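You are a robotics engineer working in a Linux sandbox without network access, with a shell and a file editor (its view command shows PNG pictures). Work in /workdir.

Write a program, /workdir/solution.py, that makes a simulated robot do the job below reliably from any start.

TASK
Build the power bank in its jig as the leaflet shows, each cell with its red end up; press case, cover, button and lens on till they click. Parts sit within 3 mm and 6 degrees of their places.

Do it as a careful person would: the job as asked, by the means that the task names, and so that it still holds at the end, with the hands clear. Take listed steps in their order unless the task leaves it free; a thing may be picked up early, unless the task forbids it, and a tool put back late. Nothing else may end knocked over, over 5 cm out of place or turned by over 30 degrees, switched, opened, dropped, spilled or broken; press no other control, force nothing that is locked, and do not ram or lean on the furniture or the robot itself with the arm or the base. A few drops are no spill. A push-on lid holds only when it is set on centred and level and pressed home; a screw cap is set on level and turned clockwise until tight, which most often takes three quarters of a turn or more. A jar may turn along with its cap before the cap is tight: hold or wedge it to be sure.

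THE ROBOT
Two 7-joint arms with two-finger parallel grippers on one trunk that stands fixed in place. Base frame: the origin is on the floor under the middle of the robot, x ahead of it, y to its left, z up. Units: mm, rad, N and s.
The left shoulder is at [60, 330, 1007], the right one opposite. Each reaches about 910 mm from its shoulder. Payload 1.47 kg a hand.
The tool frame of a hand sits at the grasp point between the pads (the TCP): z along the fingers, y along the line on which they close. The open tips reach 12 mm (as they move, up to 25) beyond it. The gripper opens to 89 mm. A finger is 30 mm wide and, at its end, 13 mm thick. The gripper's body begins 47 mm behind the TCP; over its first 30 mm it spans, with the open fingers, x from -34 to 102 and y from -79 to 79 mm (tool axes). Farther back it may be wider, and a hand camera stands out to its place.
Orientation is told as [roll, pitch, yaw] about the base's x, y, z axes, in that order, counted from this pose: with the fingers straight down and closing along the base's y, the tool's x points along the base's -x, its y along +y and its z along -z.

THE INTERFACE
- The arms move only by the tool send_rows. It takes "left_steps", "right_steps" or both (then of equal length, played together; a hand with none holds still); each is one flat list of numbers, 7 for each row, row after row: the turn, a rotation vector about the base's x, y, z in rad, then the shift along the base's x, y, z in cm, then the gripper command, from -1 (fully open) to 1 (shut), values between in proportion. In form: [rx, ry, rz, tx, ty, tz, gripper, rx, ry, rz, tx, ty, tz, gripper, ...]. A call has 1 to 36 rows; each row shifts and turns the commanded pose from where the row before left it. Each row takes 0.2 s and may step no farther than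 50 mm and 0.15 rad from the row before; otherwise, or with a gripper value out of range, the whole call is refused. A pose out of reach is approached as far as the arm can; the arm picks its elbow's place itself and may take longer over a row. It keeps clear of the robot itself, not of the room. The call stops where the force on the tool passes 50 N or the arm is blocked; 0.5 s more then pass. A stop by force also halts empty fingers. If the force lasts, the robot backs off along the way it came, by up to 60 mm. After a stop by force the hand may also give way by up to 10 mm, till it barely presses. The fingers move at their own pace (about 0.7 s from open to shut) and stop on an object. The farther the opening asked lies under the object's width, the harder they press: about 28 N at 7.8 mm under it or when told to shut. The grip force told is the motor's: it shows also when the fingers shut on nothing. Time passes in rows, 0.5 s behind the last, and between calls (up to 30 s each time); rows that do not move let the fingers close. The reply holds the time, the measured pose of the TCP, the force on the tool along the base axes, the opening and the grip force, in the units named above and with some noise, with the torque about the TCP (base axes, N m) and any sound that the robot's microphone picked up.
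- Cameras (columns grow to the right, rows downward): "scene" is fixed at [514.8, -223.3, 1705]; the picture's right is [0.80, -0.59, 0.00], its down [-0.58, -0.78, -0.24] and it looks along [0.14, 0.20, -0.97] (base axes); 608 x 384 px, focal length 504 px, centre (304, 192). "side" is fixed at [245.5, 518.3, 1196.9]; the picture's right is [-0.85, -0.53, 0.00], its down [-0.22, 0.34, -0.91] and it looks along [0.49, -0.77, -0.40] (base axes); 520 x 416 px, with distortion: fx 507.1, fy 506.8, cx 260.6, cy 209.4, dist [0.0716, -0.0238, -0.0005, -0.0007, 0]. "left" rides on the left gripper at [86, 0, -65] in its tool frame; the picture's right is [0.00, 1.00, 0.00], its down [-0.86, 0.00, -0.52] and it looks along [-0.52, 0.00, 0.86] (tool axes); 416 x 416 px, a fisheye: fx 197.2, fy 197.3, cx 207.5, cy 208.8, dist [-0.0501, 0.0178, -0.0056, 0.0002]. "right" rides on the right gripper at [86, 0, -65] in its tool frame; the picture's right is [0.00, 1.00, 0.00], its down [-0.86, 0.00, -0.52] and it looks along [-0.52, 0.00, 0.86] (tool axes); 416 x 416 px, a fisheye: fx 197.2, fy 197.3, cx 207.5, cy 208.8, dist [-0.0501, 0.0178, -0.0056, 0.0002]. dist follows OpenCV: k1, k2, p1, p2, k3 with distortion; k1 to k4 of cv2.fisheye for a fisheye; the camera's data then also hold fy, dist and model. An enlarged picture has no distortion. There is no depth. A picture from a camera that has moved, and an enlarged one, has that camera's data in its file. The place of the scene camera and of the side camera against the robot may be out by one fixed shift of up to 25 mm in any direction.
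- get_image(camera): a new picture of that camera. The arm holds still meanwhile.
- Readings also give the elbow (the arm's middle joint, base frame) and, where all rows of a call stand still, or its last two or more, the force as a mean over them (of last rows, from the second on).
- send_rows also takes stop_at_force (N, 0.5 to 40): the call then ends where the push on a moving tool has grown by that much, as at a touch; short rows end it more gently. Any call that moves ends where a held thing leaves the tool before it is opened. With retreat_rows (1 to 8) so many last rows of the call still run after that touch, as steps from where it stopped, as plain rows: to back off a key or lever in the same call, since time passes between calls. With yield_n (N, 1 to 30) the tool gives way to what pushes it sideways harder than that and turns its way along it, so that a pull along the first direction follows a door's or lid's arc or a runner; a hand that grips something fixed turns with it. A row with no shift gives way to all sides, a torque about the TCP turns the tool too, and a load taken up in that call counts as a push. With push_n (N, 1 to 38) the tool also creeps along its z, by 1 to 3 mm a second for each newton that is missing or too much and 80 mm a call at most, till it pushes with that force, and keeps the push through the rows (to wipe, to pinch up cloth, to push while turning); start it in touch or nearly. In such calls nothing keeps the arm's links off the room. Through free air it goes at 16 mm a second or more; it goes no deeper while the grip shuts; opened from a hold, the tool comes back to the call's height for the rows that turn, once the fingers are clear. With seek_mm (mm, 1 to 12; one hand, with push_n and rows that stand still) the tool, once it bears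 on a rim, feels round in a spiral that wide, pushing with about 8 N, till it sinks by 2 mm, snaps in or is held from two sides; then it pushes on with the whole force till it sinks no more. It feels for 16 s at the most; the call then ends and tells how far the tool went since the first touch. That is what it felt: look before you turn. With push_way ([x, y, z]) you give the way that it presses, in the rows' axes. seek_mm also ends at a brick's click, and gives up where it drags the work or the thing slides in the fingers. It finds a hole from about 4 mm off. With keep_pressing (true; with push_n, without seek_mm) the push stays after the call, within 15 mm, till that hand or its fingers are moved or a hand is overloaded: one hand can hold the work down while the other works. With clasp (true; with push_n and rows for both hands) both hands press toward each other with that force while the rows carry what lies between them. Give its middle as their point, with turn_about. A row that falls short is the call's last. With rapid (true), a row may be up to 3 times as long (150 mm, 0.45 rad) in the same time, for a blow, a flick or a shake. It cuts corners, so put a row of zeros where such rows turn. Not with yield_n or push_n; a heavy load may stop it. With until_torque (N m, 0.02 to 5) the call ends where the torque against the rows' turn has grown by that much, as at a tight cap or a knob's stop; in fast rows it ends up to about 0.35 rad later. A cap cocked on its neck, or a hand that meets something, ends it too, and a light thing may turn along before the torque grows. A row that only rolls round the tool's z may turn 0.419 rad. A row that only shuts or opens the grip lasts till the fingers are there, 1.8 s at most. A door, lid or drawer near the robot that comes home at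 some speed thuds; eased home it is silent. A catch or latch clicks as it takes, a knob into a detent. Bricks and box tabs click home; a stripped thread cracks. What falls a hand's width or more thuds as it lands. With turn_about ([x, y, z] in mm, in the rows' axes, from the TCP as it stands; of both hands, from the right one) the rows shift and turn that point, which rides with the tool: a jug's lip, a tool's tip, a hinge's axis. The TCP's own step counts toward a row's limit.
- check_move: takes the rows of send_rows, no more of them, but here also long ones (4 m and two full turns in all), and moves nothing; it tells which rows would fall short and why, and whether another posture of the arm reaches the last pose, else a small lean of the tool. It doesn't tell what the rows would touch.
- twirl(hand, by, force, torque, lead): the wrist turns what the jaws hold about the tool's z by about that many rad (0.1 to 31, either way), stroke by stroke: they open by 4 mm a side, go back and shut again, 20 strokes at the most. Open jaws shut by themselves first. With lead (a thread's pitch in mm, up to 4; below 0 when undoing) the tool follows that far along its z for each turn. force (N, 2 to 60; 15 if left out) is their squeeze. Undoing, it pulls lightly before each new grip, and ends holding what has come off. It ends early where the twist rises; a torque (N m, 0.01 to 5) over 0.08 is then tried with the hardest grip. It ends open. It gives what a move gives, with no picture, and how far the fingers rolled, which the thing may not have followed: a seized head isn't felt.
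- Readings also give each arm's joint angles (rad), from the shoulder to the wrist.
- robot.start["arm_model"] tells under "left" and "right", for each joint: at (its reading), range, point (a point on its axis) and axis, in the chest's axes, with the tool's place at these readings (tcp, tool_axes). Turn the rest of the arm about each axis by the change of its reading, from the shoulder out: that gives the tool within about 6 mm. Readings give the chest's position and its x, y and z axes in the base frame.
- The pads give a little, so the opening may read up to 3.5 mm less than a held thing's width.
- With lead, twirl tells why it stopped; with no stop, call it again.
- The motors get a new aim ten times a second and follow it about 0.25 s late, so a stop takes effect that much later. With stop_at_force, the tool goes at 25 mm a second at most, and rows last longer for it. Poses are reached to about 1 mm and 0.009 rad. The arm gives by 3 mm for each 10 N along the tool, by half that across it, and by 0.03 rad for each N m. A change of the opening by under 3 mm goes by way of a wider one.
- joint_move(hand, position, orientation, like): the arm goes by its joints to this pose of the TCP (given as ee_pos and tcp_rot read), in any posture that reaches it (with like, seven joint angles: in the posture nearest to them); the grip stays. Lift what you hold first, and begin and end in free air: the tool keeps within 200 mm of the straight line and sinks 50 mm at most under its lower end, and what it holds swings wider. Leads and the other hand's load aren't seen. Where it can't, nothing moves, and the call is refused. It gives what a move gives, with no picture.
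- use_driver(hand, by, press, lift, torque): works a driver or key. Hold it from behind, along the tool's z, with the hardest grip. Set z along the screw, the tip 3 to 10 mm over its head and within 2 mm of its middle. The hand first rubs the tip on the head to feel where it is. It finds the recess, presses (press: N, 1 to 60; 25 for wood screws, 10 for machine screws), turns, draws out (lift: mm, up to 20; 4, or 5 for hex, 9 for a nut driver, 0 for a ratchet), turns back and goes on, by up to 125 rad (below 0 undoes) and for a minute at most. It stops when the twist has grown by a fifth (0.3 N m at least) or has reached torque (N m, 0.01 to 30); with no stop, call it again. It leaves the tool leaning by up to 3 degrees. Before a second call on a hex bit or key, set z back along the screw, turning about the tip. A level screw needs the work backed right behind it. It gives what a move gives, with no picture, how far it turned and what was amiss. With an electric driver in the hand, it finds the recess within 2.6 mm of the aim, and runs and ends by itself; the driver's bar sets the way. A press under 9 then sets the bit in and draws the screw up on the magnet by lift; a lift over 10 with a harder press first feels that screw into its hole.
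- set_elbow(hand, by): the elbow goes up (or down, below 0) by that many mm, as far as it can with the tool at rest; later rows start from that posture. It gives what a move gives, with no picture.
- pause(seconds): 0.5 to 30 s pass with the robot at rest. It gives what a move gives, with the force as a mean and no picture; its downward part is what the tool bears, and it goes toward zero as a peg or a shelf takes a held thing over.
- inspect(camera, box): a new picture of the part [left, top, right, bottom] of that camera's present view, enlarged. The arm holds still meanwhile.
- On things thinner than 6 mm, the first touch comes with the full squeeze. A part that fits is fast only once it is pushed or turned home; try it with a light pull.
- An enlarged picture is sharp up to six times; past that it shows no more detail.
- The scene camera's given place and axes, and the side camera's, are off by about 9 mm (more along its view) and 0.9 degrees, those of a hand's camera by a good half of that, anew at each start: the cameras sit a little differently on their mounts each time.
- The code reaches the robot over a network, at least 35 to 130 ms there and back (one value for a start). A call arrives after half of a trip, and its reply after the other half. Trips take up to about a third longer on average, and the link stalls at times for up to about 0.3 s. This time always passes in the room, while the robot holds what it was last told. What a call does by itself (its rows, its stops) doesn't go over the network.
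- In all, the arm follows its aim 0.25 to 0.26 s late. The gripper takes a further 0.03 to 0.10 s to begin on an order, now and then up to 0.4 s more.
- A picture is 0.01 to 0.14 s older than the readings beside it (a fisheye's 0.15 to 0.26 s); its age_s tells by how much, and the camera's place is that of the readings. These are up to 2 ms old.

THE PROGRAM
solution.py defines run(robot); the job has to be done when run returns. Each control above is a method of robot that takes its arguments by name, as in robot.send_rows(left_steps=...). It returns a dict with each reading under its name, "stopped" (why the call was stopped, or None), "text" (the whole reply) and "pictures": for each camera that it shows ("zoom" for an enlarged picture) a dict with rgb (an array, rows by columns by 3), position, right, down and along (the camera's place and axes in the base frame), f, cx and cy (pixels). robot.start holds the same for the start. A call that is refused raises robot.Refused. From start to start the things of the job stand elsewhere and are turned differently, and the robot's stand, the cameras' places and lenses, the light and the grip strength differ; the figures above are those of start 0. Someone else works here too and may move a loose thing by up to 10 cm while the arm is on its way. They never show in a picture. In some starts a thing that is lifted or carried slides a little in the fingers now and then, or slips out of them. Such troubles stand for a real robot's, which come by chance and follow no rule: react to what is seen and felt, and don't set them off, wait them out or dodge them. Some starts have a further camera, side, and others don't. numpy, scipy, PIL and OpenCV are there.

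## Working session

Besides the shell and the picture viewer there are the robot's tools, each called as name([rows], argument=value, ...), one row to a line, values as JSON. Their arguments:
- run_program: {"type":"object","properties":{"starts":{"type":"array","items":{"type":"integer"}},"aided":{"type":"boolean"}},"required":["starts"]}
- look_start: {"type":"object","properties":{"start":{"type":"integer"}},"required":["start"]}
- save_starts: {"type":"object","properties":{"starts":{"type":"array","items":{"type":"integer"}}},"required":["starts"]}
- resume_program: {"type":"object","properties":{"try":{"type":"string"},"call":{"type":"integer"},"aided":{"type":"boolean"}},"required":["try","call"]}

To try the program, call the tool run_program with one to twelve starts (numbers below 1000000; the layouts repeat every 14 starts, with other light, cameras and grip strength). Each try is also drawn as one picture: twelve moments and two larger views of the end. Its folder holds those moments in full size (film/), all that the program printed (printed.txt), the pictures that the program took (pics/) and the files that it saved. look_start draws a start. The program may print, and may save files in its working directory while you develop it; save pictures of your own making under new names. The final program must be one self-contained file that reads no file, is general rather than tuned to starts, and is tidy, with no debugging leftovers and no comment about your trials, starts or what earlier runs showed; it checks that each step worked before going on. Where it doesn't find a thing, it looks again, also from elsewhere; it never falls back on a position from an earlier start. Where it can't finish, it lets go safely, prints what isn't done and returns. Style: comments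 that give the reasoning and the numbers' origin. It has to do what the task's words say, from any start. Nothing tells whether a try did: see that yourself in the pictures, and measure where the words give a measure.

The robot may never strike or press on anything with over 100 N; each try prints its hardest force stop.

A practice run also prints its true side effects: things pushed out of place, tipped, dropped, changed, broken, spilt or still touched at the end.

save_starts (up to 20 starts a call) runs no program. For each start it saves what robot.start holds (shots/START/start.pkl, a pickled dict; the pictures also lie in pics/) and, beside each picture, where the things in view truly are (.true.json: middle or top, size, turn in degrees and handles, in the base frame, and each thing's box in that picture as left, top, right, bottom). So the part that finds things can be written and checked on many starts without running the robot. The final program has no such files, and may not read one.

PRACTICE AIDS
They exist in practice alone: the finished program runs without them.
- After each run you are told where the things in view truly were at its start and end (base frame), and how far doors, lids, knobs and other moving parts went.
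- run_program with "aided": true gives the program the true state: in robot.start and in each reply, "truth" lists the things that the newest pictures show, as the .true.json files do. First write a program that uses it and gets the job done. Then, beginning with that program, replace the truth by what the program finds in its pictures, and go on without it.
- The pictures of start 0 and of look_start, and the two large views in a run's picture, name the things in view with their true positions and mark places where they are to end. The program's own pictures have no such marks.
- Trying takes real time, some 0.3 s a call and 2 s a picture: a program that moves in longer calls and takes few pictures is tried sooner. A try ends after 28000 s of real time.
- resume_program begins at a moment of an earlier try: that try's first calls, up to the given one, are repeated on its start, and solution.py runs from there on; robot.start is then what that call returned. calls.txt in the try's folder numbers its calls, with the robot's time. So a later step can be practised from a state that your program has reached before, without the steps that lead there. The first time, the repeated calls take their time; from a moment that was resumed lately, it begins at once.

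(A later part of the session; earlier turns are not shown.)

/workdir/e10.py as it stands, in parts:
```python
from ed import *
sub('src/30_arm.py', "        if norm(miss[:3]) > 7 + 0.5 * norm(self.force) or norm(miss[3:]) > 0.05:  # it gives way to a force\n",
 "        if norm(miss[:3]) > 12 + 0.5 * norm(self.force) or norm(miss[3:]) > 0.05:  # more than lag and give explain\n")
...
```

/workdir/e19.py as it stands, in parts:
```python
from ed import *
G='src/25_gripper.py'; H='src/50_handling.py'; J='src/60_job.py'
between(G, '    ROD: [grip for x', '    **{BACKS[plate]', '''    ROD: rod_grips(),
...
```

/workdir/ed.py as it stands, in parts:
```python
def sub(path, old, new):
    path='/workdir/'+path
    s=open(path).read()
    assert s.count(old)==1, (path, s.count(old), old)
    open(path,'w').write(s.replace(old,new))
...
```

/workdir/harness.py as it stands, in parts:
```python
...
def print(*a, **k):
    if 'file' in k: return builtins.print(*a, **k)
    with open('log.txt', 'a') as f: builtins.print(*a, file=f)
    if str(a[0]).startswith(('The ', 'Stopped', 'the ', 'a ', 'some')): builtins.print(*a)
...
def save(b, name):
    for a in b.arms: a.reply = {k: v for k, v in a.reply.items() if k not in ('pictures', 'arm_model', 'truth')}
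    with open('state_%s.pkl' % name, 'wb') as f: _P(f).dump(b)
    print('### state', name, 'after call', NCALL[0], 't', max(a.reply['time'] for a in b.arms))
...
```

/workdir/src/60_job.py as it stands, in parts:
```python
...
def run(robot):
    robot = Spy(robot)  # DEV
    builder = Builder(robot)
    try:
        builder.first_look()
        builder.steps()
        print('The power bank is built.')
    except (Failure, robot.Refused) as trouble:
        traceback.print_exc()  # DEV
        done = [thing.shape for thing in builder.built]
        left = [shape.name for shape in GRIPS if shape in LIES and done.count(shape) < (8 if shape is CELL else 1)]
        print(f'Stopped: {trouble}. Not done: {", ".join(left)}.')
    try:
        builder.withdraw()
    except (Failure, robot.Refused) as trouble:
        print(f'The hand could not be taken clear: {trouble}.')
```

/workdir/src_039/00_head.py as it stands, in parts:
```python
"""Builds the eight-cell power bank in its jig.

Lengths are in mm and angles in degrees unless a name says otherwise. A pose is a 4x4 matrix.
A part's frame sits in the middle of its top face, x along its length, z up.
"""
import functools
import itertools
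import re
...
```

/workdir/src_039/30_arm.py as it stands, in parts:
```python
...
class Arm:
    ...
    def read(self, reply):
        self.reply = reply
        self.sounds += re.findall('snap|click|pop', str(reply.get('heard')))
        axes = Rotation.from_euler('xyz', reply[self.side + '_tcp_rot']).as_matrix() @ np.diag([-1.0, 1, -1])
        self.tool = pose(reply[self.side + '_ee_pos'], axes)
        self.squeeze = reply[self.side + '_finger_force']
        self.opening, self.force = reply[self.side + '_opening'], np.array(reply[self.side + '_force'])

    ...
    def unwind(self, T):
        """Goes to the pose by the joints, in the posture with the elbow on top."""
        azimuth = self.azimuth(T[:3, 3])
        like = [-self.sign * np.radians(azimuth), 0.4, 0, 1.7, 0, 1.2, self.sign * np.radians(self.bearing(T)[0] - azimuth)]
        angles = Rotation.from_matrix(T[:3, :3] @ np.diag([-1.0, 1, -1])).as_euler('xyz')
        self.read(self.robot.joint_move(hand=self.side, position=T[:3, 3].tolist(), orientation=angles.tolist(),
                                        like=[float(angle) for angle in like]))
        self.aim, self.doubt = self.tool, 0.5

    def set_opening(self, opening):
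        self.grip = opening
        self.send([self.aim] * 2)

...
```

```bash
cd /workdir && cat > e21.py <<'E'
from ed import *
sub('src/00_head.py', '''"""Builds the eight-cell power bank in its jig.

''', '''"""Builds the eight-cell power bank in its jig.

The hand cameras are first calibrated on the cells. Then each part, in the leaflet's order, is measured, picked
up, measured again in the fingers, lowered by feel, and checked in its place; those with catches must click.
A part that has been moved or dropped is searched for and, if it has fallen over, set upright first.

''')
sub('src/30_arm.py', '''        self.read(self.robot.joint_move(hand=self.side, position=T[:3, 3].tolist(), orientation=angles.tolist(),
                                        like=[float(angle) for angle in like]))
        self.aim, self.doubt = self.tool, 0.5
''', '''        try:
            self.read(self.robot.joint_move(hand=self.side, position=T[:3, 3].tolist(), orientation=angles.tolist(),
                                            like=[float(angle) for angle in like]))
        except self.robot.Refused:  # nothing has moved, and the posture that it has serves for a while yet
            return
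        self.aim, self.doubt = self.tool, 0.5
''')
sub('src/60_job.py', '''    except (Failure, robot.Refused) as trouble:
        traceback''', '''    except Exception as trouble:  # whatever stops the job, the hand must let go safely
        traceback''')
E
python3 e21.py; python3 flake.py | grep -v 'unused local'; ./build.sh && awk 'length>130' solution.py | wc -l; grep -nE 'DEV|open\(|pickle|truth|start [0-9]|run 0|trial' solution.py | head; grep -n 'print(' solution.py | cut -c1-140; wc -l solution.py; rm -rf src_041; cp -r src src_041; cp solution.py clean_041.py; tail -32 solution.py
```

```text
unused globals {'run', 'edge_grips'}
unused methods ['correlate', 'free', 'spectrum', 'misses', 'away', 'scores', 'filled']
unused attrs set()
unknown attrs set()
long lines []
0
1017:        print(f'{self.side} camera: {len(seen)} sightings agree to {miss:.2f} mm')
1735:                print(f'{miss}; trying again')
1868:        print('The power bank is built.')
1872:        print(f'Stopped: {trouble}. Not done: {", ".join(left)}.')
1876:        print(f'The hand could not be taken clear: {trouble}.')
1876 solution.py
        for shape, height in ((RED, 1.8), (YELLOW, 3.6), (BOARD, 5.4)):
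            self.install(Seat(shape, pins @ shift(z=height), 10.8 - height, pins[2, 3]))
        case = self.install(Seat(CASE, pins @ shift(z=14.8), 59.5))  # the black spacer is its tightest fit
        cover = self.upright(self.install(Seat(COVER, self.upright(case, 96.6), 4)), 96.6)
        for shape, at in ((BUTTON, BUTTON_PLACE), (LENS, LENS_PLACE)):  # each has a 3 mm stem under its head
            top = level(*carry(cover, (*at, LIES[shape] - 3)))
            self.install(Seat(shape, top, 3, cover[2, 3] - 1.6, [thing for thing in self.built if thing.kind is BUTTON]))
        if 'pop' in self.sounds:  # there is no telling whose catch that was
            for thing in self.built[-3:]:
                self.press(thing, (20,))

    def withdraw(self):
        """Sets down what the hand holds, and takes it clear of the work."""
        if self.active:
            self.recover()
            self.park(self.active)


def run(robot):
    builder = Builder(robot)
    try:
        builder.first_look()
        builder.steps()
        print('The power bank is built.')
    except Exception as trouble:  # whatever stops the job, the hand must let go safely
        done = [thing.shape for thing in builder.built]
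        left = [shape.name for shape in GRIPS if shape in LIES and done.count(shape) < (8 if shape is CELL else 1)]
        print(f'Stopped: {trouble}. Not done: {", ".join(left)}.')
    try:
        builder.withdraw()
    except (Failure, robot.Refused) as trouble:
        print(f'The hand could not be taken clear: {trouble}.')
```

```bash
cd /workdir && cmp solution.py clean_041.py && echo same && python3 flake.py solution.py; wc -l solution.py; grep -n "DEV\|debug" solution.py | head
```

```text
same
unused local diameter in contacts 183
unused local places in search 394
unused local views in climb 414
unused local shape in climb 414
unused local T in misses 505
unused local scale in misses 505
unused local points in stem_shows 532
unused local colours in colour_maps 548
unused local ticks in find_slab 605
unused local pitches in grips 730
unused local sizes in grips 730
unused local details in grips 730
unused local width in across 739
unused local depth in across 739
unused local squeeze in across 739
unused local cost in across 739
unused local z in across 739
unused local details in across 739
unused local details in wall_grips 766
unused local distance in all_round 1161
unused local way in all_round 1161
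unused local azimuth in calibrate 1192
unused local side in calibrate 1192
unused local points in calibrate 1192
unused local kind in all 1202
unused local others in matches 1261
unused local spot in seen_level 1350
unused local reach in seen_level 1350
unused local heights in seen_level 1350
unused local points in free 1373
unused local alike in plan 1462
unused local arm in put_back 1773
unused local spacer in fill 1819
unused local done in run 1863
unused globals {'run', 'edge_grips'}
unused methods ['correlate', 'scores', 'spectrum', 'filled', 'free', 'away', 'misses']
unused attrs set()
unknown attrs set()
long lines []
1876 solution.py
```

```bash
cd /workdir && grep -n "edge_grips" solution.py; sed -n 1,60p solution.py; sed -n 1835,1876p solution.py
```

```text
782:def edge_grips(slab):
816:    **{slab: edge_grips(slab) for slab in ON_EDGE.values()}}
"""Builds the eight-cell power bank in its jig.

The hand cameras are first calibrated on the cells. Then each part, in the leaflet's order, is measured, picked
up, measured again in the fingers, lowered by feel, and checked in its place; those with catches must click.
A part that has been moved or dropped is searched for and, if it has fallen over, set upright first.

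Lengths are in mm and angles in degrees unless a name says otherwise. A pose is a 4x4 matrix.
A part's frame sits in the middle of its top face, x along its length, z up.
"""
import functools
import itertools
import re

import cv2
import numpy as np
from scipy import fft, ndimage
from scipy.optimize import least_squares
from scipy.spatial.transform import Rotation


class Failure(Exception):
    """A step can't be done."""


class Miss(Failure):
    """An attempt went wrong; another may succeed."""


# ------------------------------------------------------------------------------------ geometry

def pose(position=(0, 0, 0), axes=np.eye(3)):
    T = np.eye(4)
    T[:3, :3], T[:3, 3] = axes, position
    return T


def shift(x=0.0, y=0.0, z=0.0):
    return pose((x, y, z))


def turn(axis, degrees):
    return pose(axes=Rotation.from_euler(axis, degrees, degrees=True).as_matrix())


def nudge(six):
    """The pose for three shifts and a rotation vector (rad)."""
    return pose(six[:3], Rotation.from_rotvec(six[3:]).as_matrix())


def six_of(T):
    return np.r_[T[:3, 3], Rotation.from_matrix(T[:3, :3]).as_rotvec()]


def inverse(T):
    return pose(-T[:3, :3].T @ T[:3, 3], T[:3, :3].T)


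def carry(T, points):
    return np.asarray(points) @ T[:3, :3].T + T[:3, 3]

        ports to the left: a part's x points to the right."""
        return level(*T[:2, 3], self.mat + height, wrap(yaw_of(T) + 90, 180) - 90)

    def steps(self):
        """Each part is set by the one under it, as seen in its place. The heights come from the parts' sizes."""
        jig, rim = self.all(JIG)[0], self.mat + 19.6  # of the tray, which lies in the jig already
        self.locate(jig)
        self.install(Seat(BLUE, self.upright(jig.pose, 13.2), 8.2, rim))
        grey = self.upright(self.install(Seat(GREY, self.upright(jig.pose, 35.4), 6.4, rim)), 35.4)
        pins = self.upright(self.install(Seat(BLACK, self.upright(self.fill(grey), 79.4), 10.2)), 79.4)
        for shape, height in ((RED, 1.8), (YELLOW, 3.6), (BOARD, 5.4)):
            self.install(Seat(shape, pins @ shift(z=height), 10.8 - height, pins[2, 3]))
        case = self.install(Seat(CASE, pins @ shift(z=14.8), 59.5))  # the black spacer is its tightest fit
        cover = self.upright(self.install(Seat(COVER, self.upright(case, 96.6), 4)), 96.6)
        for shape, at in ((BUTTON, BUTTON_PLACE), (LENS, LENS_PLACE)):  # each has a 3 mm stem under its head
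            top = level(*carry(cover, (*at, LIES[shape] - 3)))
            self.install(Seat(shape, top, 3, cover[2, 3] - 1.6, [thing for thing in self.built if thing.kind is BUTTON]))
        if 'pop' in self.sounds:  # there is no telling whose catch that was
            for thing in self.built[-3:]:
                self.press(thing, (20,))

    def withdraw(self):
        """Sets down what the hand holds, and takes it clear of the work."""
        if self.active:
            self.recover()
            self.park(self.active)


def run(robot):
    builder = Builder(robot)
    try:
        builder.first_look()
        builder.steps()
        print('The power bank is built.')
    except Exception as trouble:  # whatever stops the job, the hand must let go safely
        done = [thing.shape for thing in builder.built]
        left = [shape.name for shape in GRIPS if shape in LIES and done.count(shape) < (8 if shape is CELL else 1)]
        print(f'Stopped: {trouble}. Not done: {", ".join(left)}.')
    try:
        builder.withdraw()
    except (Failure, robot.Refused) as trouble:
        print(f'The hand could not be taken clear: {trouble}.')
```

run_program(starts=[67,68,69,70,71,72,73,74,75,76])

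```text
start 67: the program ran to its end; ended at 766 s after 477 calls; force stops 0; side effects: none; picture: runs/041_start67/film.png
truly, at the start (base frame, mm): blue contact plate middle [564.0, 63.0, 745.0], turned -76.0 degrees; grey cell spacer middle [565.0, -305.0, 748.0], turned -89.0 degrees; round cell middle [701.0, -32.0, 773.0], turned -78.0 degrees; round cell middle [711.0, -81.0, 773.0], turned -78.0 degrees; round cell middle [722.0, -130.0, 773.0], turned -78.0 degrees; round cell middle [733.0, -179.0, 773.0], turned -78.0 degrees; round cell middle [654.0, -42.0, 773.0], turned -78.0 degrees; round cell middle [665.0, -91.0, 773.0], turned -78.0 degrees; round cell middle [675.0, -140.0, 773.0], turned -78.0 degrees; round cell middle [686.0, -189.0, 773.0], turned -78.0 degrees; black cell spacer middle [679.0, 54.0, 747.0], turned -94.0 degrees; red contact plate middle [681.0, -280.0, 743.0], turned -85.0 degrees; insulating plate middle [764.0, 68.0, 744.0], turned -85.0 degrees; power board middle [798.0, -53.0, 747.0], turned -88.0 degrees; orange case middle [755.0, -303.0, 774.0], turned -90.0 degrees; top cover middle [838.0, -243.0, 740.0], turned -85.0 degrees
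truly, at the end (base frame, mm): blue contact plate middle [593.0, -118.0, 750.0], turned -90.0 degrees; grey cell spacer middle [593.0, -118.0, 761.0], turned -90.0 degrees; round cell middle [582.0, -150.0, 783.0], turned -75.0 degrees; round cell middle [582.0, -128.0, 783.0], turned -75.0 degrees; round cell middle [582.0, -106.0, 783.0], turned -79.0 degrees; round cell middle [582.0, -85.0, 783.0], turned -80.0 degrees; round cell middle [604.0, -150.0, 783.0], turned -78.0 degrees; round cell middle [603.0, -129.0, 783.0], turned -79.0 degrees; round cell middle [603.0, -107.0, 783.0], turned -75.0 degrees; round cell middle [603.0, -85.0, 783.0], turned -75.0 degrees; black cell spacer middle [593.0, -118.0, 815.0], turned -90.0 degrees; red contact plate middle [593.0, -118.0, 817.0], turned -90.0 degrees; insulating plate middle [593.0, -117.0, 819.0], turned -91.0 degrees; power board middle [593.0, -117.0, 825.0], turned -90.0 degrees; orange case middle [592.0, -118.0, 794.0], turned -90.0 degrees; top cover middle [592.0, -118.0, 831.0], turned -90.0 degrees
right camera: 64 sightings agree to 0.06 mm
left camera: 64 sightings agree to 0.05 mm
The power bank is built.

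start 68: the program ran to its end; ended at 1051 s after 622 calls; force stops 0; side effects: none; picture: runs/041_start68/film.png
truly, at the start (base frame, mm): blue contact plate middle [573.0, 58.0, 745.0], turned -82.0 degrees; grey cell spacer middle [569.0, -294.0, 748.0], turned -109.0 degrees; round cell middle [711.0, -41.0, 773.0], turned -93.0 degrees; round cell middle [709.0, -91.0, 773.0], turned -93.0 degrees; round cell middle [707.0, -141.0, 773.0], turned -93.0 degrees; round cell middle [705.0, -191.0, 773.0], turned -93.0 degrees; round cell middle [663.0, -39.0, 773.0], turned -93.0 degrees; round cell middle [661.0, -89.0, 773.0], turned -93.0 degrees; round cell middle [659.0, -139.0, 773.0], turned -93.0 degrees; round cell middle [657.0, -189.0, 773.0], turned -93.0 degrees; black cell spacer middle [653.0, 54.0, 747.0], turned -80.0 degrees; red contact plate middle [649.0, -296.0, 745.0], turned -100.0 degrees; insulating plate middle [728.0, 69.0, 744.0], turned -83.0 degrees; power board middle [775.0, -59.0, 742.0], turned -75.0 degrees; orange case middle [764.0, -295.0, 774.0], turned -87.0 degrees; top cover middle [846.0, -195.0, 740.0], turned -94.0 degrees
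truly, at the end (base frame, mm): blue contact plate middle [592.0, -118.0, 750.0], turned -90.0 degrees; grey cell spacer middle [592.0, -118.0, 761.0], turned -90.0 degrees; round cell middle [581.0, -150.0, 783.0], turned -10.0 degrees; round cell middle [582.0, -129.0, 783.0], turned -89.0 degrees; round cell middle [582.0, -107.0, 783.0], turned -94.0 degrees; round cell middle [604.0, -150.0, 783.0], turned -89.0 degrees; round cell middle [581.0, -85.0, 783.0], turned -95.0 degrees; round cell middle [603.0, -129.0, 783.0], turned -95.0 degrees; round cell middle [603.0, -107.0, 783.0], turned -94.0 degrees; round cell middle [602.0, -85.0, 783.0], turned -96.0 degrees; black cell spacer middle [592.0, -118.0, 815.0], turned -89.0 degrees; red contact plate middle [592.0, -118.0, 817.0], turned -89.0 degrees; insulating plate middle [592.0, -118.0, 819.0], turned -89.0 degrees; power board middle [592.0, -118.0, 825.0], turned -89.0 degrees; orange case middle [592.0, -118.0, 794.0], turned -89.0 degrees; top cover middle [592.0, -118.0, 831.0], turned -89.0 degrees
right camera: 64 sightings agree to 0.07 mm
left camera: 63 sightings agree to 0.05 mm
the right arm stopped in row 7 (right hand): the held thing left the tool; the commanded pose is now the measured one; trying again
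the right arm stopped in row 11 (right hand): the held thing left the tool; the commanded pose is now the measured one; trying again
the right arm stopped in row 6 (right hand): the held thing left the tool; the commanded pose is now the measured one; trying again
The power bank is built.

start 69: the program ran to its end; ended at 815 s after 486 calls; force stops 0; side effects: none; picture: runs/041_start69/film.png
truly, at the start (base frame, mm): blue contact plate middle [582.0, 68.0, 745.0], turned -90.0 degrees; grey cell spacer middle [572.0, -306.0, 748.0], turned -88.0 degrees; round cell middle [746.0, -59.0, 773.0], turned -98.0 degrees; round cell middle [739.0, -109.0, 773.0], turned -98.0 degrees; round cell middle [732.0, -158.0, 773.0], turned -98.0 degrees; round cell middle [724.0, -208.0, 773.0], turned -98.0 degrees; round cell middle [698.0, -52.0, 773.0], turned -98.0 degrees; round cell middle [691.0, -102.0, 773.0], turned -98.0 degrees; round cell middle [684.0, -151.0, 773.0], turned -98.0 degrees; round cell middle [677.0, -201.0, 773.0], turned -98.0 degrees; black cell spacer middle [680.0, 41.0, 747.0], turned -88.0 degrees; red contact plate middle [653.0, -300.0, 745.0], turned -94.0 degrees; insulating plate middle [745.0, 67.0, 745.0], turned -90.0 degrees; power board middle [817.0, -29.0, 749.0], turned -87.0 degrees; orange case middle [747.0, -298.0, 774.0], turned -87.0 degrees; top cover middle [819.0, -181.0, 740.0], turned -83.0 degrees
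truly, at the end (base frame, mm): blue contact plate middle [592.0, -118.0, 750.0], turned -90.0 degrees; grey cell spacer middle [592.0, -118.0, 761.0], turned -90.0 degrees; round cell middle [582.0, -150.0, 783.0], turned -92.0 degrees; round cell middle [582.0, -128.0, 783.0], turned -103.0 degrees; round cell middle [581.0, -85.0, 783.0], turned -99.0 degrees; round cell middle [603.0, -150.0, 783.0], turned -99.0 degrees; round cell middle [582.0, -107.0, 783.0], turned -99.0 degrees; round cell middle [603.0, -128.0, 783.0], turned -103.0 degrees; round cell middle [603.0, -107.0, 783.0], turned -99.0 degrees; round cell middle [603.0, -86.0, 783.0], turned -99.0 degrees; black cell spacer middle [592.0, -118.0, 815.0], turned -90.0 degrees; red contact plate middle [592.0, -117.0, 817.0], turned -90.0 degrees; insulating plate middle [592.0, -117.0, 819.0], turned -90.0 degrees; power board middle [592.0, -117.0, 825.0], turned -89.0 degrees; orange case middle [592.0, -118.0, 794.0], turned -90.0 degrees; top cover middle [592.0, -118.0, 831.0], turned -90.0 degrees
right camera: 63 sightings agree to 0.06 mm
left camera: 58 sightings agree to 0.06 mm
The power bank is built.

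start 70: the program ran to its end; ended at 882 s after 534 calls; force stops 0; side effects: none; picture: runs/041_start70/film.png
truly, at the start (base frame, mm): blue contact plate middle [573.0, 61.0, 745.0], turned -84.0 degrees; grey cell spacer middle [593.0, -289.0, 748.0], turned -92.0 degrees; round cell middle [707.0, -58.0, 773.0], turned -87.0 degrees; round cell middle [710.0, -108.0, 773.0], turned -87.0 degrees; round cell middle [712.0, -157.0, 773.0], turned -87.0 degrees; round cell middle [715.0, -207.0, 773.0], turned -87.0 degrees; round cell middle [659.0, -60.0, 773.0], turned -87.0 degrees; round cell middle [662.0, -110.0, 773.0], turned -87.0 degrees; round cell middle [665.0, -160.0, 773.0], turned -87.0 degrees; round cell middle [667.0, -210.0, 773.0], turned -87.0 degrees; black cell spacer middle [672.0, 61.0, 747.0], turned -107.0 degrees; red contact plate middle [663.0, -306.0, 745.0], turned -85.0 degrees; insulating plate middle [743.0, 60.0, 745.0], turned -90.0 degrees; power board middle [825.0, 23.0, 742.0], turned -112.0 degrees; orange case middle [738.0, -300.0, 774.0], turned -94.0 degrees; top cover middle [777.0, -152.0, 740.0], turned -95.0 degrees
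truly, at the end (base frame, mm): blue contact plate middle [592.0, -118.0, 750.0], turned -90.0 degrees; grey cell spacer middle [592.0, -118.0, 761.0], turned -90.0 degrees; round cell middle [581.0, -151.0, 783.0], turned -85.0 degrees; round cell middle [581.0, -129.0, 783.0], turned -86.0 degrees; round cell middle [581.0, -107.0, 783.0], turned -86.0 degrees; round cell middle [582.0, -86.0, 783.0], turned -86.0 degrees; round cell middle [603.0, -150.0, 783.0], turned -86.0 degrees; round cell middle [603.0, -129.0, 783.0], turned -86.0 degrees; round cell middle [603.0, -107.0, 783.0], turned -86.0 degrees; round cell middle [603.0, -86.0, 783.0], turned -94.0 degrees; black cell spacer middle [592.0, -118.0, 815.0], turned -90.0 degrees; red contact plate middle [593.0, -118.0, 817.0], turned -90.0 degrees; insulating plate middle [592.0, -118.0, 819.0], turned -90.0 degrees; power board middle [593.0, -118.0, 825.0], turned -90.0 degrees; orange case middle [592.0, -118.0, 794.0], turned -90.0 degrees; top cover middle [592.0, -118.0, 831.0], turned -90.0 degrees
right camera: 64 sightings agree to 0.06 mm
left camera: 63 sightings agree to 0.08 mm
The power bank is built.

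start 71: the program ran to its end; ended at 813 s after 520 calls; force stops 0; side effects: none; picture: runs/041_start71/film.png
truly, at the start (base frame, mm): blue contact plate middle [559.0, 64.0, 744.0], turned -87.0 degrees; grey cell spacer middle [583.0, -298.0, 748.0], turned -91.0 degrees; round cell middle [700.0, -51.0, 773.0], turned -91.0 degrees; round cell middle [699.0, -101.0, 773.0], turned -91.0 degrees; round cell middle [698.0, -151.0, 773.0], turned -91.0 degrees; round cell middle [697.0, -201.0, 773.0], turned -91.0 degrees; round cell middle [652.0, -50.0, 773.0], turned -91.0 degrees; round cell middle [651.0, -100.0, 773.0], turned -91.0 degrees; round cell middle [650.0, -150.0, 773.0], turned -91.0 degrees; round cell middle [649.0, -200.0, 773.0], turned -91.0 degrees; black cell spacer middle [671.0, 62.0, 747.0], turned -80.0 degrees; red contact plate middle [664.0, -297.0, 745.0], turned -98.0 degrees; insulating plate middle [754.0, 66.0, 745.0], turned -92.0 degrees; power board middle [774.0, -39.0, 742.0], turned -82.0 degrees; orange case middle [750.0, -298.0, 774.0], turned -91.0 degrees; top cover middle [820.0, -183.0, 740.0], turned -81.0 degrees
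truly, at the end (base frame, mm): blue contact plate middle [592.0, -119.0, 750.0], turned -90.0 degrees; grey cell spacer middle [593.0, -119.0, 761.0], turned -90.0 degrees; round cell middle [582.0, -151.0, 783.0], turned -85.0 degrees; round cell middle [582.0, -129.0, 783.0], turned -84.0 degrees; round cell middle [582.0, -108.0, 783.0], turned -92.0 degrees; round cell middle [604.0, -151.0, 783.0], turned -95.0 degrees; round cell middle [582.0, -87.0, 783.0], turned -85.0 degrees; round cell middle [604.0, -129.0, 783.0], turned -83.0 degrees; round cell middle [604.0, -108.0, 783.0], turned -84.0 degrees; round cell middle [603.0, -86.0, 783.0], turned -92.0 degrees; black cell spacer middle [593.0, -119.0, 815.0], turned -90.0 degrees; red contact plate middle [593.0, -119.0, 817.0], turned -90.0 degrees; insulating plate middle [592.0, -119.0, 819.0], turned -90.0 degrees; power board middle [593.0, -119.0, 825.0], turned -90.0 degrees; orange case middle [592.0, -119.0, 794.0], turned -90.0 degrees; top cover middle [592.0, -119.0, 831.0], turned -90.0 degrees
right camera: 63 sightings agree to 0.06 mm
left camera: 62 sightings agree to 0.07 mm
The power bank is built.

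start 72: the program ran to its end; ended at 861 s after 551 calls; force stops 0; side effects: none; picture: runs/041_start72/film.png
truly, at the start (base frame, mm): blue contact plate middle [560.0, 58.0, 744.0], turned -86.0 degrees; grey cell spacer middle [566.0, -296.0, 748.0], turned -85.0 degrees; round cell middle [714.0, -55.0, 773.0], turned -92.0 degrees; round cell middle [712.0, -105.0, 773.0], turned -92.0 degrees; round cell middle [710.0, -155.0, 773.0], turned -92.0 degrees; round cell middle [708.0, -205.0, 773.0], turned -92.0 degrees; round cell middle [666.0, -53.0, 773.0], turned -92.0 degrees; round cell middle [664.0, -103.0, 773.0], turned -92.0 degrees; round cell middle [662.0, -153.0, 773.0], turned -92.0 degrees; round cell middle [660.0, -203.0, 773.0], turned -92.0 degrees; black cell spacer middle [667.0, 65.0, 747.0], turned -77.0 degrees; red contact plate middle [688.0, -306.0, 742.0], turned -94.0 degrees; insulating plate middle [745.0, 67.0, 745.0], turned -90.0 degrees; power board middle [809.0, -34.0, 749.0], turned -80.0 degrees; orange case middle [816.0, -298.0, 774.0], turned -83.0 degrees; top cover middle [782.0, -159.0, 740.0], turned -81.0 degrees
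truly, at the end (base frame, mm): blue contact plate middle [593.0, -118.0, 750.0], turned -91.0 degrees; grey cell spacer middle [593.0, -118.0, 761.0], turned -90.0 degrees; round cell middle [582.0, -150.0, 783.0], turned -94.0 degrees; round cell middle [582.0, -129.0, 783.0], turned -90.0 degrees; round cell middle [582.0, -107.0, 783.0], turned -95.0 degrees; round cell middle [604.0, -150.0, 783.0], turned -94.0 degrees; round cell middle [582.0, -86.0, 783.0], turned -90.0 degrees; round cell middle [604.0, -129.0, 783.0], turned -94.0 degrees; round cell middle [604.0, -107.0, 783.0], turned -91.0 degrees; round cell middle [604.0, -86.0, 783.0], turned -94.0 degrees; black cell spacer middle [593.0, -118.0, 815.0], turned -90.0 degrees; red contact plate middle [593.0, -118.0, 817.0], turned -90.0 degrees; insulating plate middle [593.0, -117.0, 819.0], turned -90.0 degrees; power board middle [593.0, -118.0, 825.0], turned -89.0 degrees; orange case middle [592.0, -118.0, 794.0], turned -90.0 degrees; top cover middle [592.0, -118.0, 831.0], turned -90.0 degrees
right camera: 64 sightings agree to 0.05 mm
left camera: 63 sightings agree to 0.05 mm
The power bank is built.

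start 73: the program ran to its end; ended at 770 s after 483 calls; force stops 0; side effects: none; picture: runs/041_start73/film.png
truly, at the start (base frame, mm): blue contact plate middle [564.0, 64.0, 745.0], turned -84.0 degrees; grey cell spacer middle [575.0, -303.0, 748.0], turned -90.0 degrees; round cell middle [708.0, -30.0, 773.0], turned -82.0 degrees; round cell middle [715.0, -79.0, 773.0], turned -82.0 degrees; round cell middle [722.0, -129.0, 773.0], turned -82.0 degrees; round cell middle [730.0, -178.0, 773.0], turned -82.0 degrees; round cell middle [660.0, -37.0, 773.0], turned -82.0 degrees; round cell middle [668.0, -86.0, 773.0], turned -82.0 degrees; round cell middle [675.0, -136.0, 773.0], turned -82.0 degrees; round cell middle [682.0, -185.0, 773.0], turned -82.0 degrees; black cell spacer middle [640.0, 68.0, 747.0], turned -97.0 degrees; red contact plate middle [660.0, -303.0, 745.0], turned -90.0 degrees; insulating plate middle [756.0, 68.0, 745.0], turned -97.0 degrees; power board middle [834.0, -58.0, 749.0], turned -98.0 degrees; orange case middle [729.0, -296.0, 774.0], turned -97.0 degrees; top cover middle [825.0, -224.0, 740.0], turned -109.0 degrees
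truly, at the end (base frame, mm): blue contact plate middle [593.0, -118.0, 750.0], turned -90.0 degrees; grey cell spacer middle [593.0, -118.0, 761.0], turned -90.0 degrees; round cell middle [582.0, -150.0, 783.0], turned -80.0 degrees; round cell middle [582.0, -129.0, 783.0], turned -87.0 degrees; round cell middle [582.0, -107.0, 783.0], turned -88.0 degrees; round cell middle [582.0, -86.0, 783.0], turned -77.0 degrees; round cell middle [604.0, -150.0, 783.0], turned -89.0 degrees; round cell middle [604.0, -129.0, 783.0], turned -88.0 degrees; round cell middle [603.0, -108.0, 783.0], turned -78.0 degrees; round cell middle [604.0, -86.0, 783.0], turned -89.0 degrees; black cell spacer middle [593.0, -118.0, 815.0], turned -90.0 degrees; red contact plate middle [593.0, -119.0, 817.0], turned -90.0 degrees; insulating plate middle [593.0, -119.0, 819.0], turned -90.0 degrees; power board middle [593.0, -119.0, 825.0], turned -90.0 degrees; orange case middle [592.0, -118.0, 794.0], turned -90.0 degrees; top cover middle [592.0, -118.0, 831.0], turned -90.0 degrees
right camera: 63 sightings agree to 0.07 mm
left camera: 62 sightings agree to 0.07 mm
The power bank is built.

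start 74: the program ran to its end; ended at 1005 s after 555 calls; force stops 0; side effects: none; picture: runs/041_start74/film.png
truly, at the start (base frame, mm): blue contact plate middle [563.0, 61.0, 745.0], turned -87.0 degrees; grey cell spacer middle [590.0, -295.0, 748.0], turned -92.0 degrees; round cell middle [710.0, -35.0, 773.0], turned -77.0 degrees; round cell middle [721.0, -84.0, 773.0], turned -77.0 degrees; round cell middle [732.0, -133.0, 773.0], turned -77.0 degrees; round cell middle [743.0, -182.0, 773.0], turned -77.0 degrees; round cell middle [663.0, -46.0, 773.0], turned -77.0 degrees; round cell middle [674.0, -95.0, 773.0], turned -77.0 degrees; round cell middle [685.0, -144.0, 773.0], turned -77.0 degrees; round cell middle [696.0, -192.0, 773.0], turned -77.0 degrees; black cell spacer middle [676.0, 55.0, 747.0], turned -81.0 degrees; red contact plate middle [660.0, -303.0, 745.0], turned -90.0 degrees; insulating plate middle [754.0, 69.0, 745.0], turned -97.0 degrees; power board middle [818.0, 8.0, 746.0], turned -89.0 degrees; orange case middle [731.0, -284.0, 774.0], turned -87.0 degrees; top cover middle [839.0, -167.0, 740.0], turned -91.0 degrees
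truly, at the end (base frame, mm): blue contact plate middle [593.0, -118.0, 750.0], turned -90.0 degrees; grey cell spacer middle [593.0, -118.0, 761.0], turned -90.0 degrees; round cell middle [582.0, -151.0, 783.0], turned -78.0 degrees; round cell middle [582.0, -129.0, 783.0], turned -71.0 degrees; round cell middle [582.0, -107.0, 783.0], turned -79.0 degrees; round cell middle [582.0, -86.0, 783.0], turned -79.0 degrees; round cell middle [603.0, -151.0, 783.0], turned -79.0 degrees; round cell middle [603.0, -129.0, 783.0], turned -80.0 degrees; round cell middle [603.0, -107.0, 783.0], turned -78.0 degrees; round cell middle [604.0, -86.0, 783.0], turned -79.0 degrees; black cell spacer middle [593.0, -118.0, 815.0], turned -90.0 degrees; red contact plate middle [593.0, -118.0, 817.0], turned -90.0 degrees; insulating plate middle [592.0, -118.0, 819.0], turned -90.0 degrees; power board middle [593.0, -119.0, 825.0], turned -90.0 degrees; orange case middle [592.0, -118.0, 794.0], turned -90.0 degrees; top cover middle [592.0, -118.0, 831.0], turned -90.0 degrees
right camera: 63 sightings agree to 0.06 mm
left camera: 63 sightings agree to 0.06 mm
the right arm stopped in row 6 (right hand): the held thing left the tool; the commanded pose is now the measured one; trying again
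The power bank is built.

start 75: the program ran to its end; ended at 825 s after 527 calls; force stops 0; side effects: none; picture: runs/041_start75/film.png
truly, at the start (base frame, mm): blue contact plate middle [557.0, 57.0, 744.0], turned -85.0 degrees; grey cell spacer middle [566.0, -299.0, 748.0], turned -94.0 degrees; round cell middle [726.0, -49.0, 773.0], turned -86.0 degrees; round cell middle [729.0, -99.0, 773.0], turned -86.0 degrees; round cell middle [732.0, -149.0, 773.0], turned -86.0 degrees; round cell middle [735.0, -199.0, 773.0], turned -86.0 degrees; round cell middle [678.0, -52.0, 773.0], turned -86.0 degrees; round cell middle [681.0, -102.0, 773.0], turned -86.0 degrees; round cell middle [684.0, -152.0, 773.0], turned -86.0 degrees; round cell middle [687.0, -202.0, 773.0], turned -86.0 degrees; black cell spacer middle [645.0, 56.0, 747.0], turned -99.0 degrees; red contact plate middle [649.0, -301.0, 745.0], turned -102.0 degrees; insulating plate middle [733.0, 66.0, 745.0], turned -77.0 degrees; power board middle [844.0, -25.0, 747.0], turned -81.0 degrees; orange case middle [765.0, -301.0, 774.0], turned -93.0 degrees; top cover middle [804.0, -148.0, 740.0], turned -74.0 degrees
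truly, at the end (base frame, mm): blue contact plate middle [592.0, -118.0, 750.0], turned -90.0 degrees; grey cell spacer middle [593.0, -118.0, 761.0], turned -90.0 degrees; round cell middle [582.0, -150.0, 783.0], turned -89.0 degrees; round cell middle [582.0, -129.0, 783.0], turned -89.0 degrees; round cell middle [582.0, -108.0, 783.0], turned -86.0 degrees; round cell middle [582.0, -86.0, 783.0], turned -86.0 degrees; round cell middle [603.0, -150.0, 783.0], turned -86.0 degrees; round cell middle [603.0, -129.0, 783.0], turned -84.0 degrees; round cell middle [603.0, -107.0, 783.0], turned -86.0 degrees; round cell middle [603.0, -86.0, 783.0], turned -86.0 degrees; black cell spacer middle [593.0, -118.0, 815.0], turned -90.0 degrees; red contact plate middle [592.0, -118.0, 817.0], turned -90.0 degrees; insulating plate middle [592.0, -119.0, 819.0], turned -89.0 degrees; power board middle [593.0, -119.0, 825.0], turned -89.0 degrees; orange case middle [592.0, -118.0, 794.0], turned -90.0 degrees; top cover middle [592.0, -118.0, 831.0], turned -90.0 degrees
right camera: 64 sightings agree to 0.08 mm
left camera: 57 sightings agree to 0.09 mm
The power bank is built.

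start 76: the program ran to its end; ended at 877 s after 527 calls; force stops 0; side effects: none; picture: runs/041_start76/film.png
truly, at the start (base frame, mm): blue contact plate middle [594.0, 61.0, 744.0], turned -86.0 degrees; grey cell spacer middle [569.0, -294.0, 748.0], turned -69.0 degrees; round cell middle [709.0, -54.0, 773.0], turned -83.0 degrees; round cell middle [715.0, -104.0, 773.0], turned -83.0 degrees; round cell middle [721.0, -154.0, 773.0], turned -83.0 degrees; round cell middle [726.0, -203.0, 773.0], turned -83.0 degrees; round cell middle [661.0, -60.0, 773.0], turned -83.0 degrees; round cell middle [667.0, -110.0, 773.0], turned -83.0 degrees; round cell middle [673.0, -159.0, 773.0], turned -83.0 degrees; round cell middle [679.0, -209.0, 773.0], turned -83.0 degrees; black cell spacer middle [669.0, 50.0, 747.0], turned -95.0 degrees; red contact plate middle [666.0, -301.0, 745.0], turned -87.0 degrees; insulating plate middle [760.0, 71.0, 744.0], turned -92.0 degrees; power board middle [853.0, 2.0, 746.0], turned -89.0 degrees; orange case middle [776.0, -299.0, 774.0], turned -89.0 degrees; top cover middle [837.0, -172.0, 740.0], turned -78.0 degrees
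truly, at the end (base frame, mm): blue contact plate middle [592.0, -118.0, 750.0], turned -90.0 degrees; grey cell spacer middle [592.0, -118.0, 761.0], turned -90.0 degrees; round cell middle [582.0, -150.0, 783.0], turned -87.0 degrees; round cell middle [582.0, -128.0, 783.0], turned -78.0 degrees; round cell middle [582.0, -107.0, 783.0], turned -87.0 degrees; round cell middle [582.0, -85.0, 783.0], turned -83.0 degrees; round cell middle [603.0, -150.0, 783.0], turned -77.0 degrees; round cell middle [603.0, -128.0, 783.0], turned -78.0 degrees; round cell middle [603.0, -107.0, 783.0], turned -87.0 degrees; round cell middle [603.0, -85.0, 783.0], turned -78.0 degrees; black cell spacer middle [593.0, -117.0, 815.0], turned -90.0 degrees; red contact plate middle [593.0, -117.0, 817.0], turned -90.0 degrees; insulating plate middle [593.0, -117.0, 819.0], turned -90.0 degrees; power board middle [593.0, -117.0, 825.0], turned -90.0 degrees; orange case middle [592.0, -118.0, 794.0], turned -90.0 degrees; top cover middle [592.0, -118.0, 831.0], turned -90.0 degrees
right camera: 64 sightings agree to 0.06 mm
left camera: 61 sightings agree to 0.05 mm
The power bank is built.
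```

```bash
cd /workdir; ls runs/041_start68 runs/041_start68/film; ls runs/041_start68/pics | wc -l; ls runs/041_start68/pics | tail -8; cat mont.py; for s in 67 68 69 70 71 72 73 74 75 76; do echo $s $(wc -l < runs/041_start$s/calls.txt); done; tail -5 runs/041_start68/calls.txt | cut -c1-300
```

```text
runs/041_start68:
calls.txt
film
film.png
pics
printed.txt
solution.py

runs/041_start68/film:
00_0s.png
01_46s.png
02_78s.png
03_129s.png
04_187s.png
05_265s.png
06_332s.png
07_456s.png
08_642s.png
09_838s.png
10_934s.png
11_1051s.png
250
652_zoom.json
652_zoom.png
656_zoom.json
656_zoom.png
664_zoom.json
664_zoom.png
672_zoom.json
672_zoom.png
import sys
from PIL import Image
out=sys.argv[1]; cols=int(sys.argv[2]); fs=sys.argv[3:]
ims=[Image.open(f).convert('RGB') for f in fs]
w=max(i.width for i in ims); h=max(i.height for i in ims)
W=Image.new('RGB',(w*cols,h*((len(ims)+cols-1)//cols)))
for j,im in enumerate(ims): W.paste(im,((j%cols)*w,(j//cols)*h))
W.save(out)
67 477
68 622
69 486
70 534
71 520
72 551
73 483
74 555
75 527
76 527
618 1045.6 s pause
619 1045.6 s inspect
620 1046.7 s send_rows
621 1047.7 s send_rows
622 1050.7 s send_rows
```

View /workdir/runs/041_start68/film.png

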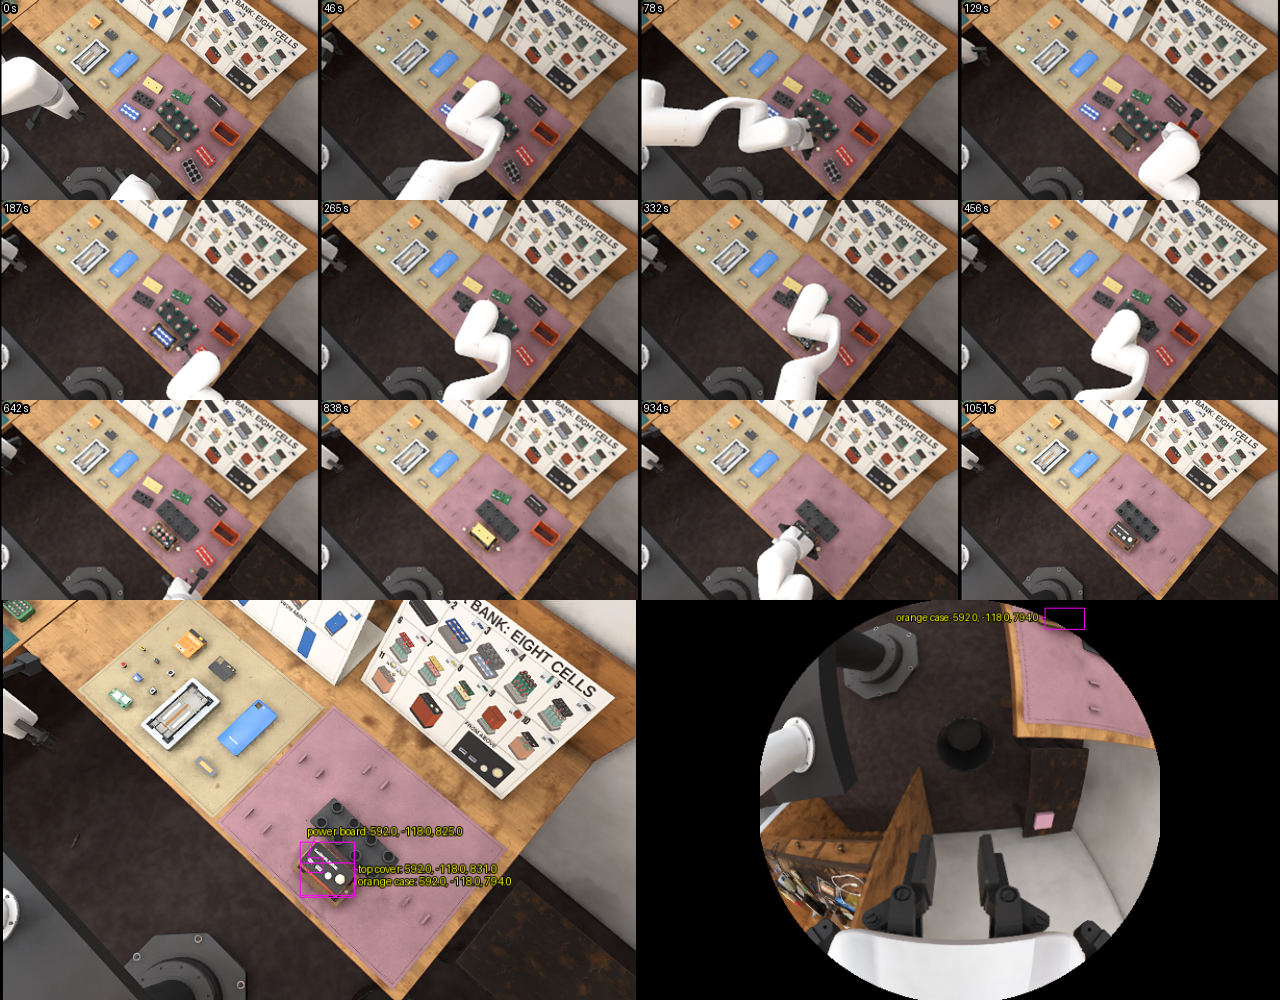

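```bash
cd /workdir && python3 - <<'E'
import glob
from PIL import Image, ImageDraw
S=range(67,77)
W=Image.new('RGB',(5*320,2*320))
for j,s in enumerate(S):
    fs=sorted(glob.glob(f'runs/041_start{s}/pics/*_zoom.png'))
    im=Image.open(fs[-1]).convert('RGB'); print(s,len(fs),fs[-1],im.size)
    im.thumbnail((320,320)); ImageDraw.Draw(im).text((4,4),str(s),fill=(255,255,0))
    W.paste(im,((j%5)*320,(j//5)*320))
W.save('/tmp/ends.png')
E
python3 - <<'E'
import glob
from PIL import Image
fs=sorted(glob.glob('/workdir/runs/041_start68/pics/*_zoom.png'))
from PIL import ImageDraw
sel=fs[40:100]
W=Image.new('RGB',(12*130,5*130))
for j,f in enumerate(sel):
    im=Image.open(f).convert('RGB'); im.thumbnail((130,130)); ImageDraw.Draw(im).text((2,2),f.split('/')[-1][:3],fill=(255,255,0))
    W.paste(im,((j%12)*130,(j//12)*130))
W.save('/tmp/s68.png')
E
```

```text
67 88 runs/041_start67/pics/522_zoom.png (416, 416)
68 121 runs/041_start68/pics/672_zoom.png (416, 416)
69 88 runs/041_start69/pics/533_zoom.png (416, 416)
70 99 runs/041_start70/pics/582_zoom.png (416, 416)
71 91 runs/041_start71/pics/566_zoom.png (416, 416)
72 95 runs/041_start72/pics/597_zoom.png (416, 416)
73 88 runs/041_start73/pics/528_zoom.png (416, 416)
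74 108 runs/041_start74/pics/605_zoom.png (416, 416)
75 94 runs/041_start75/pics/572_zoom.png (416, 416)
76 90 runs/041_start76/pics/575_zoom.png (416, 416)
```

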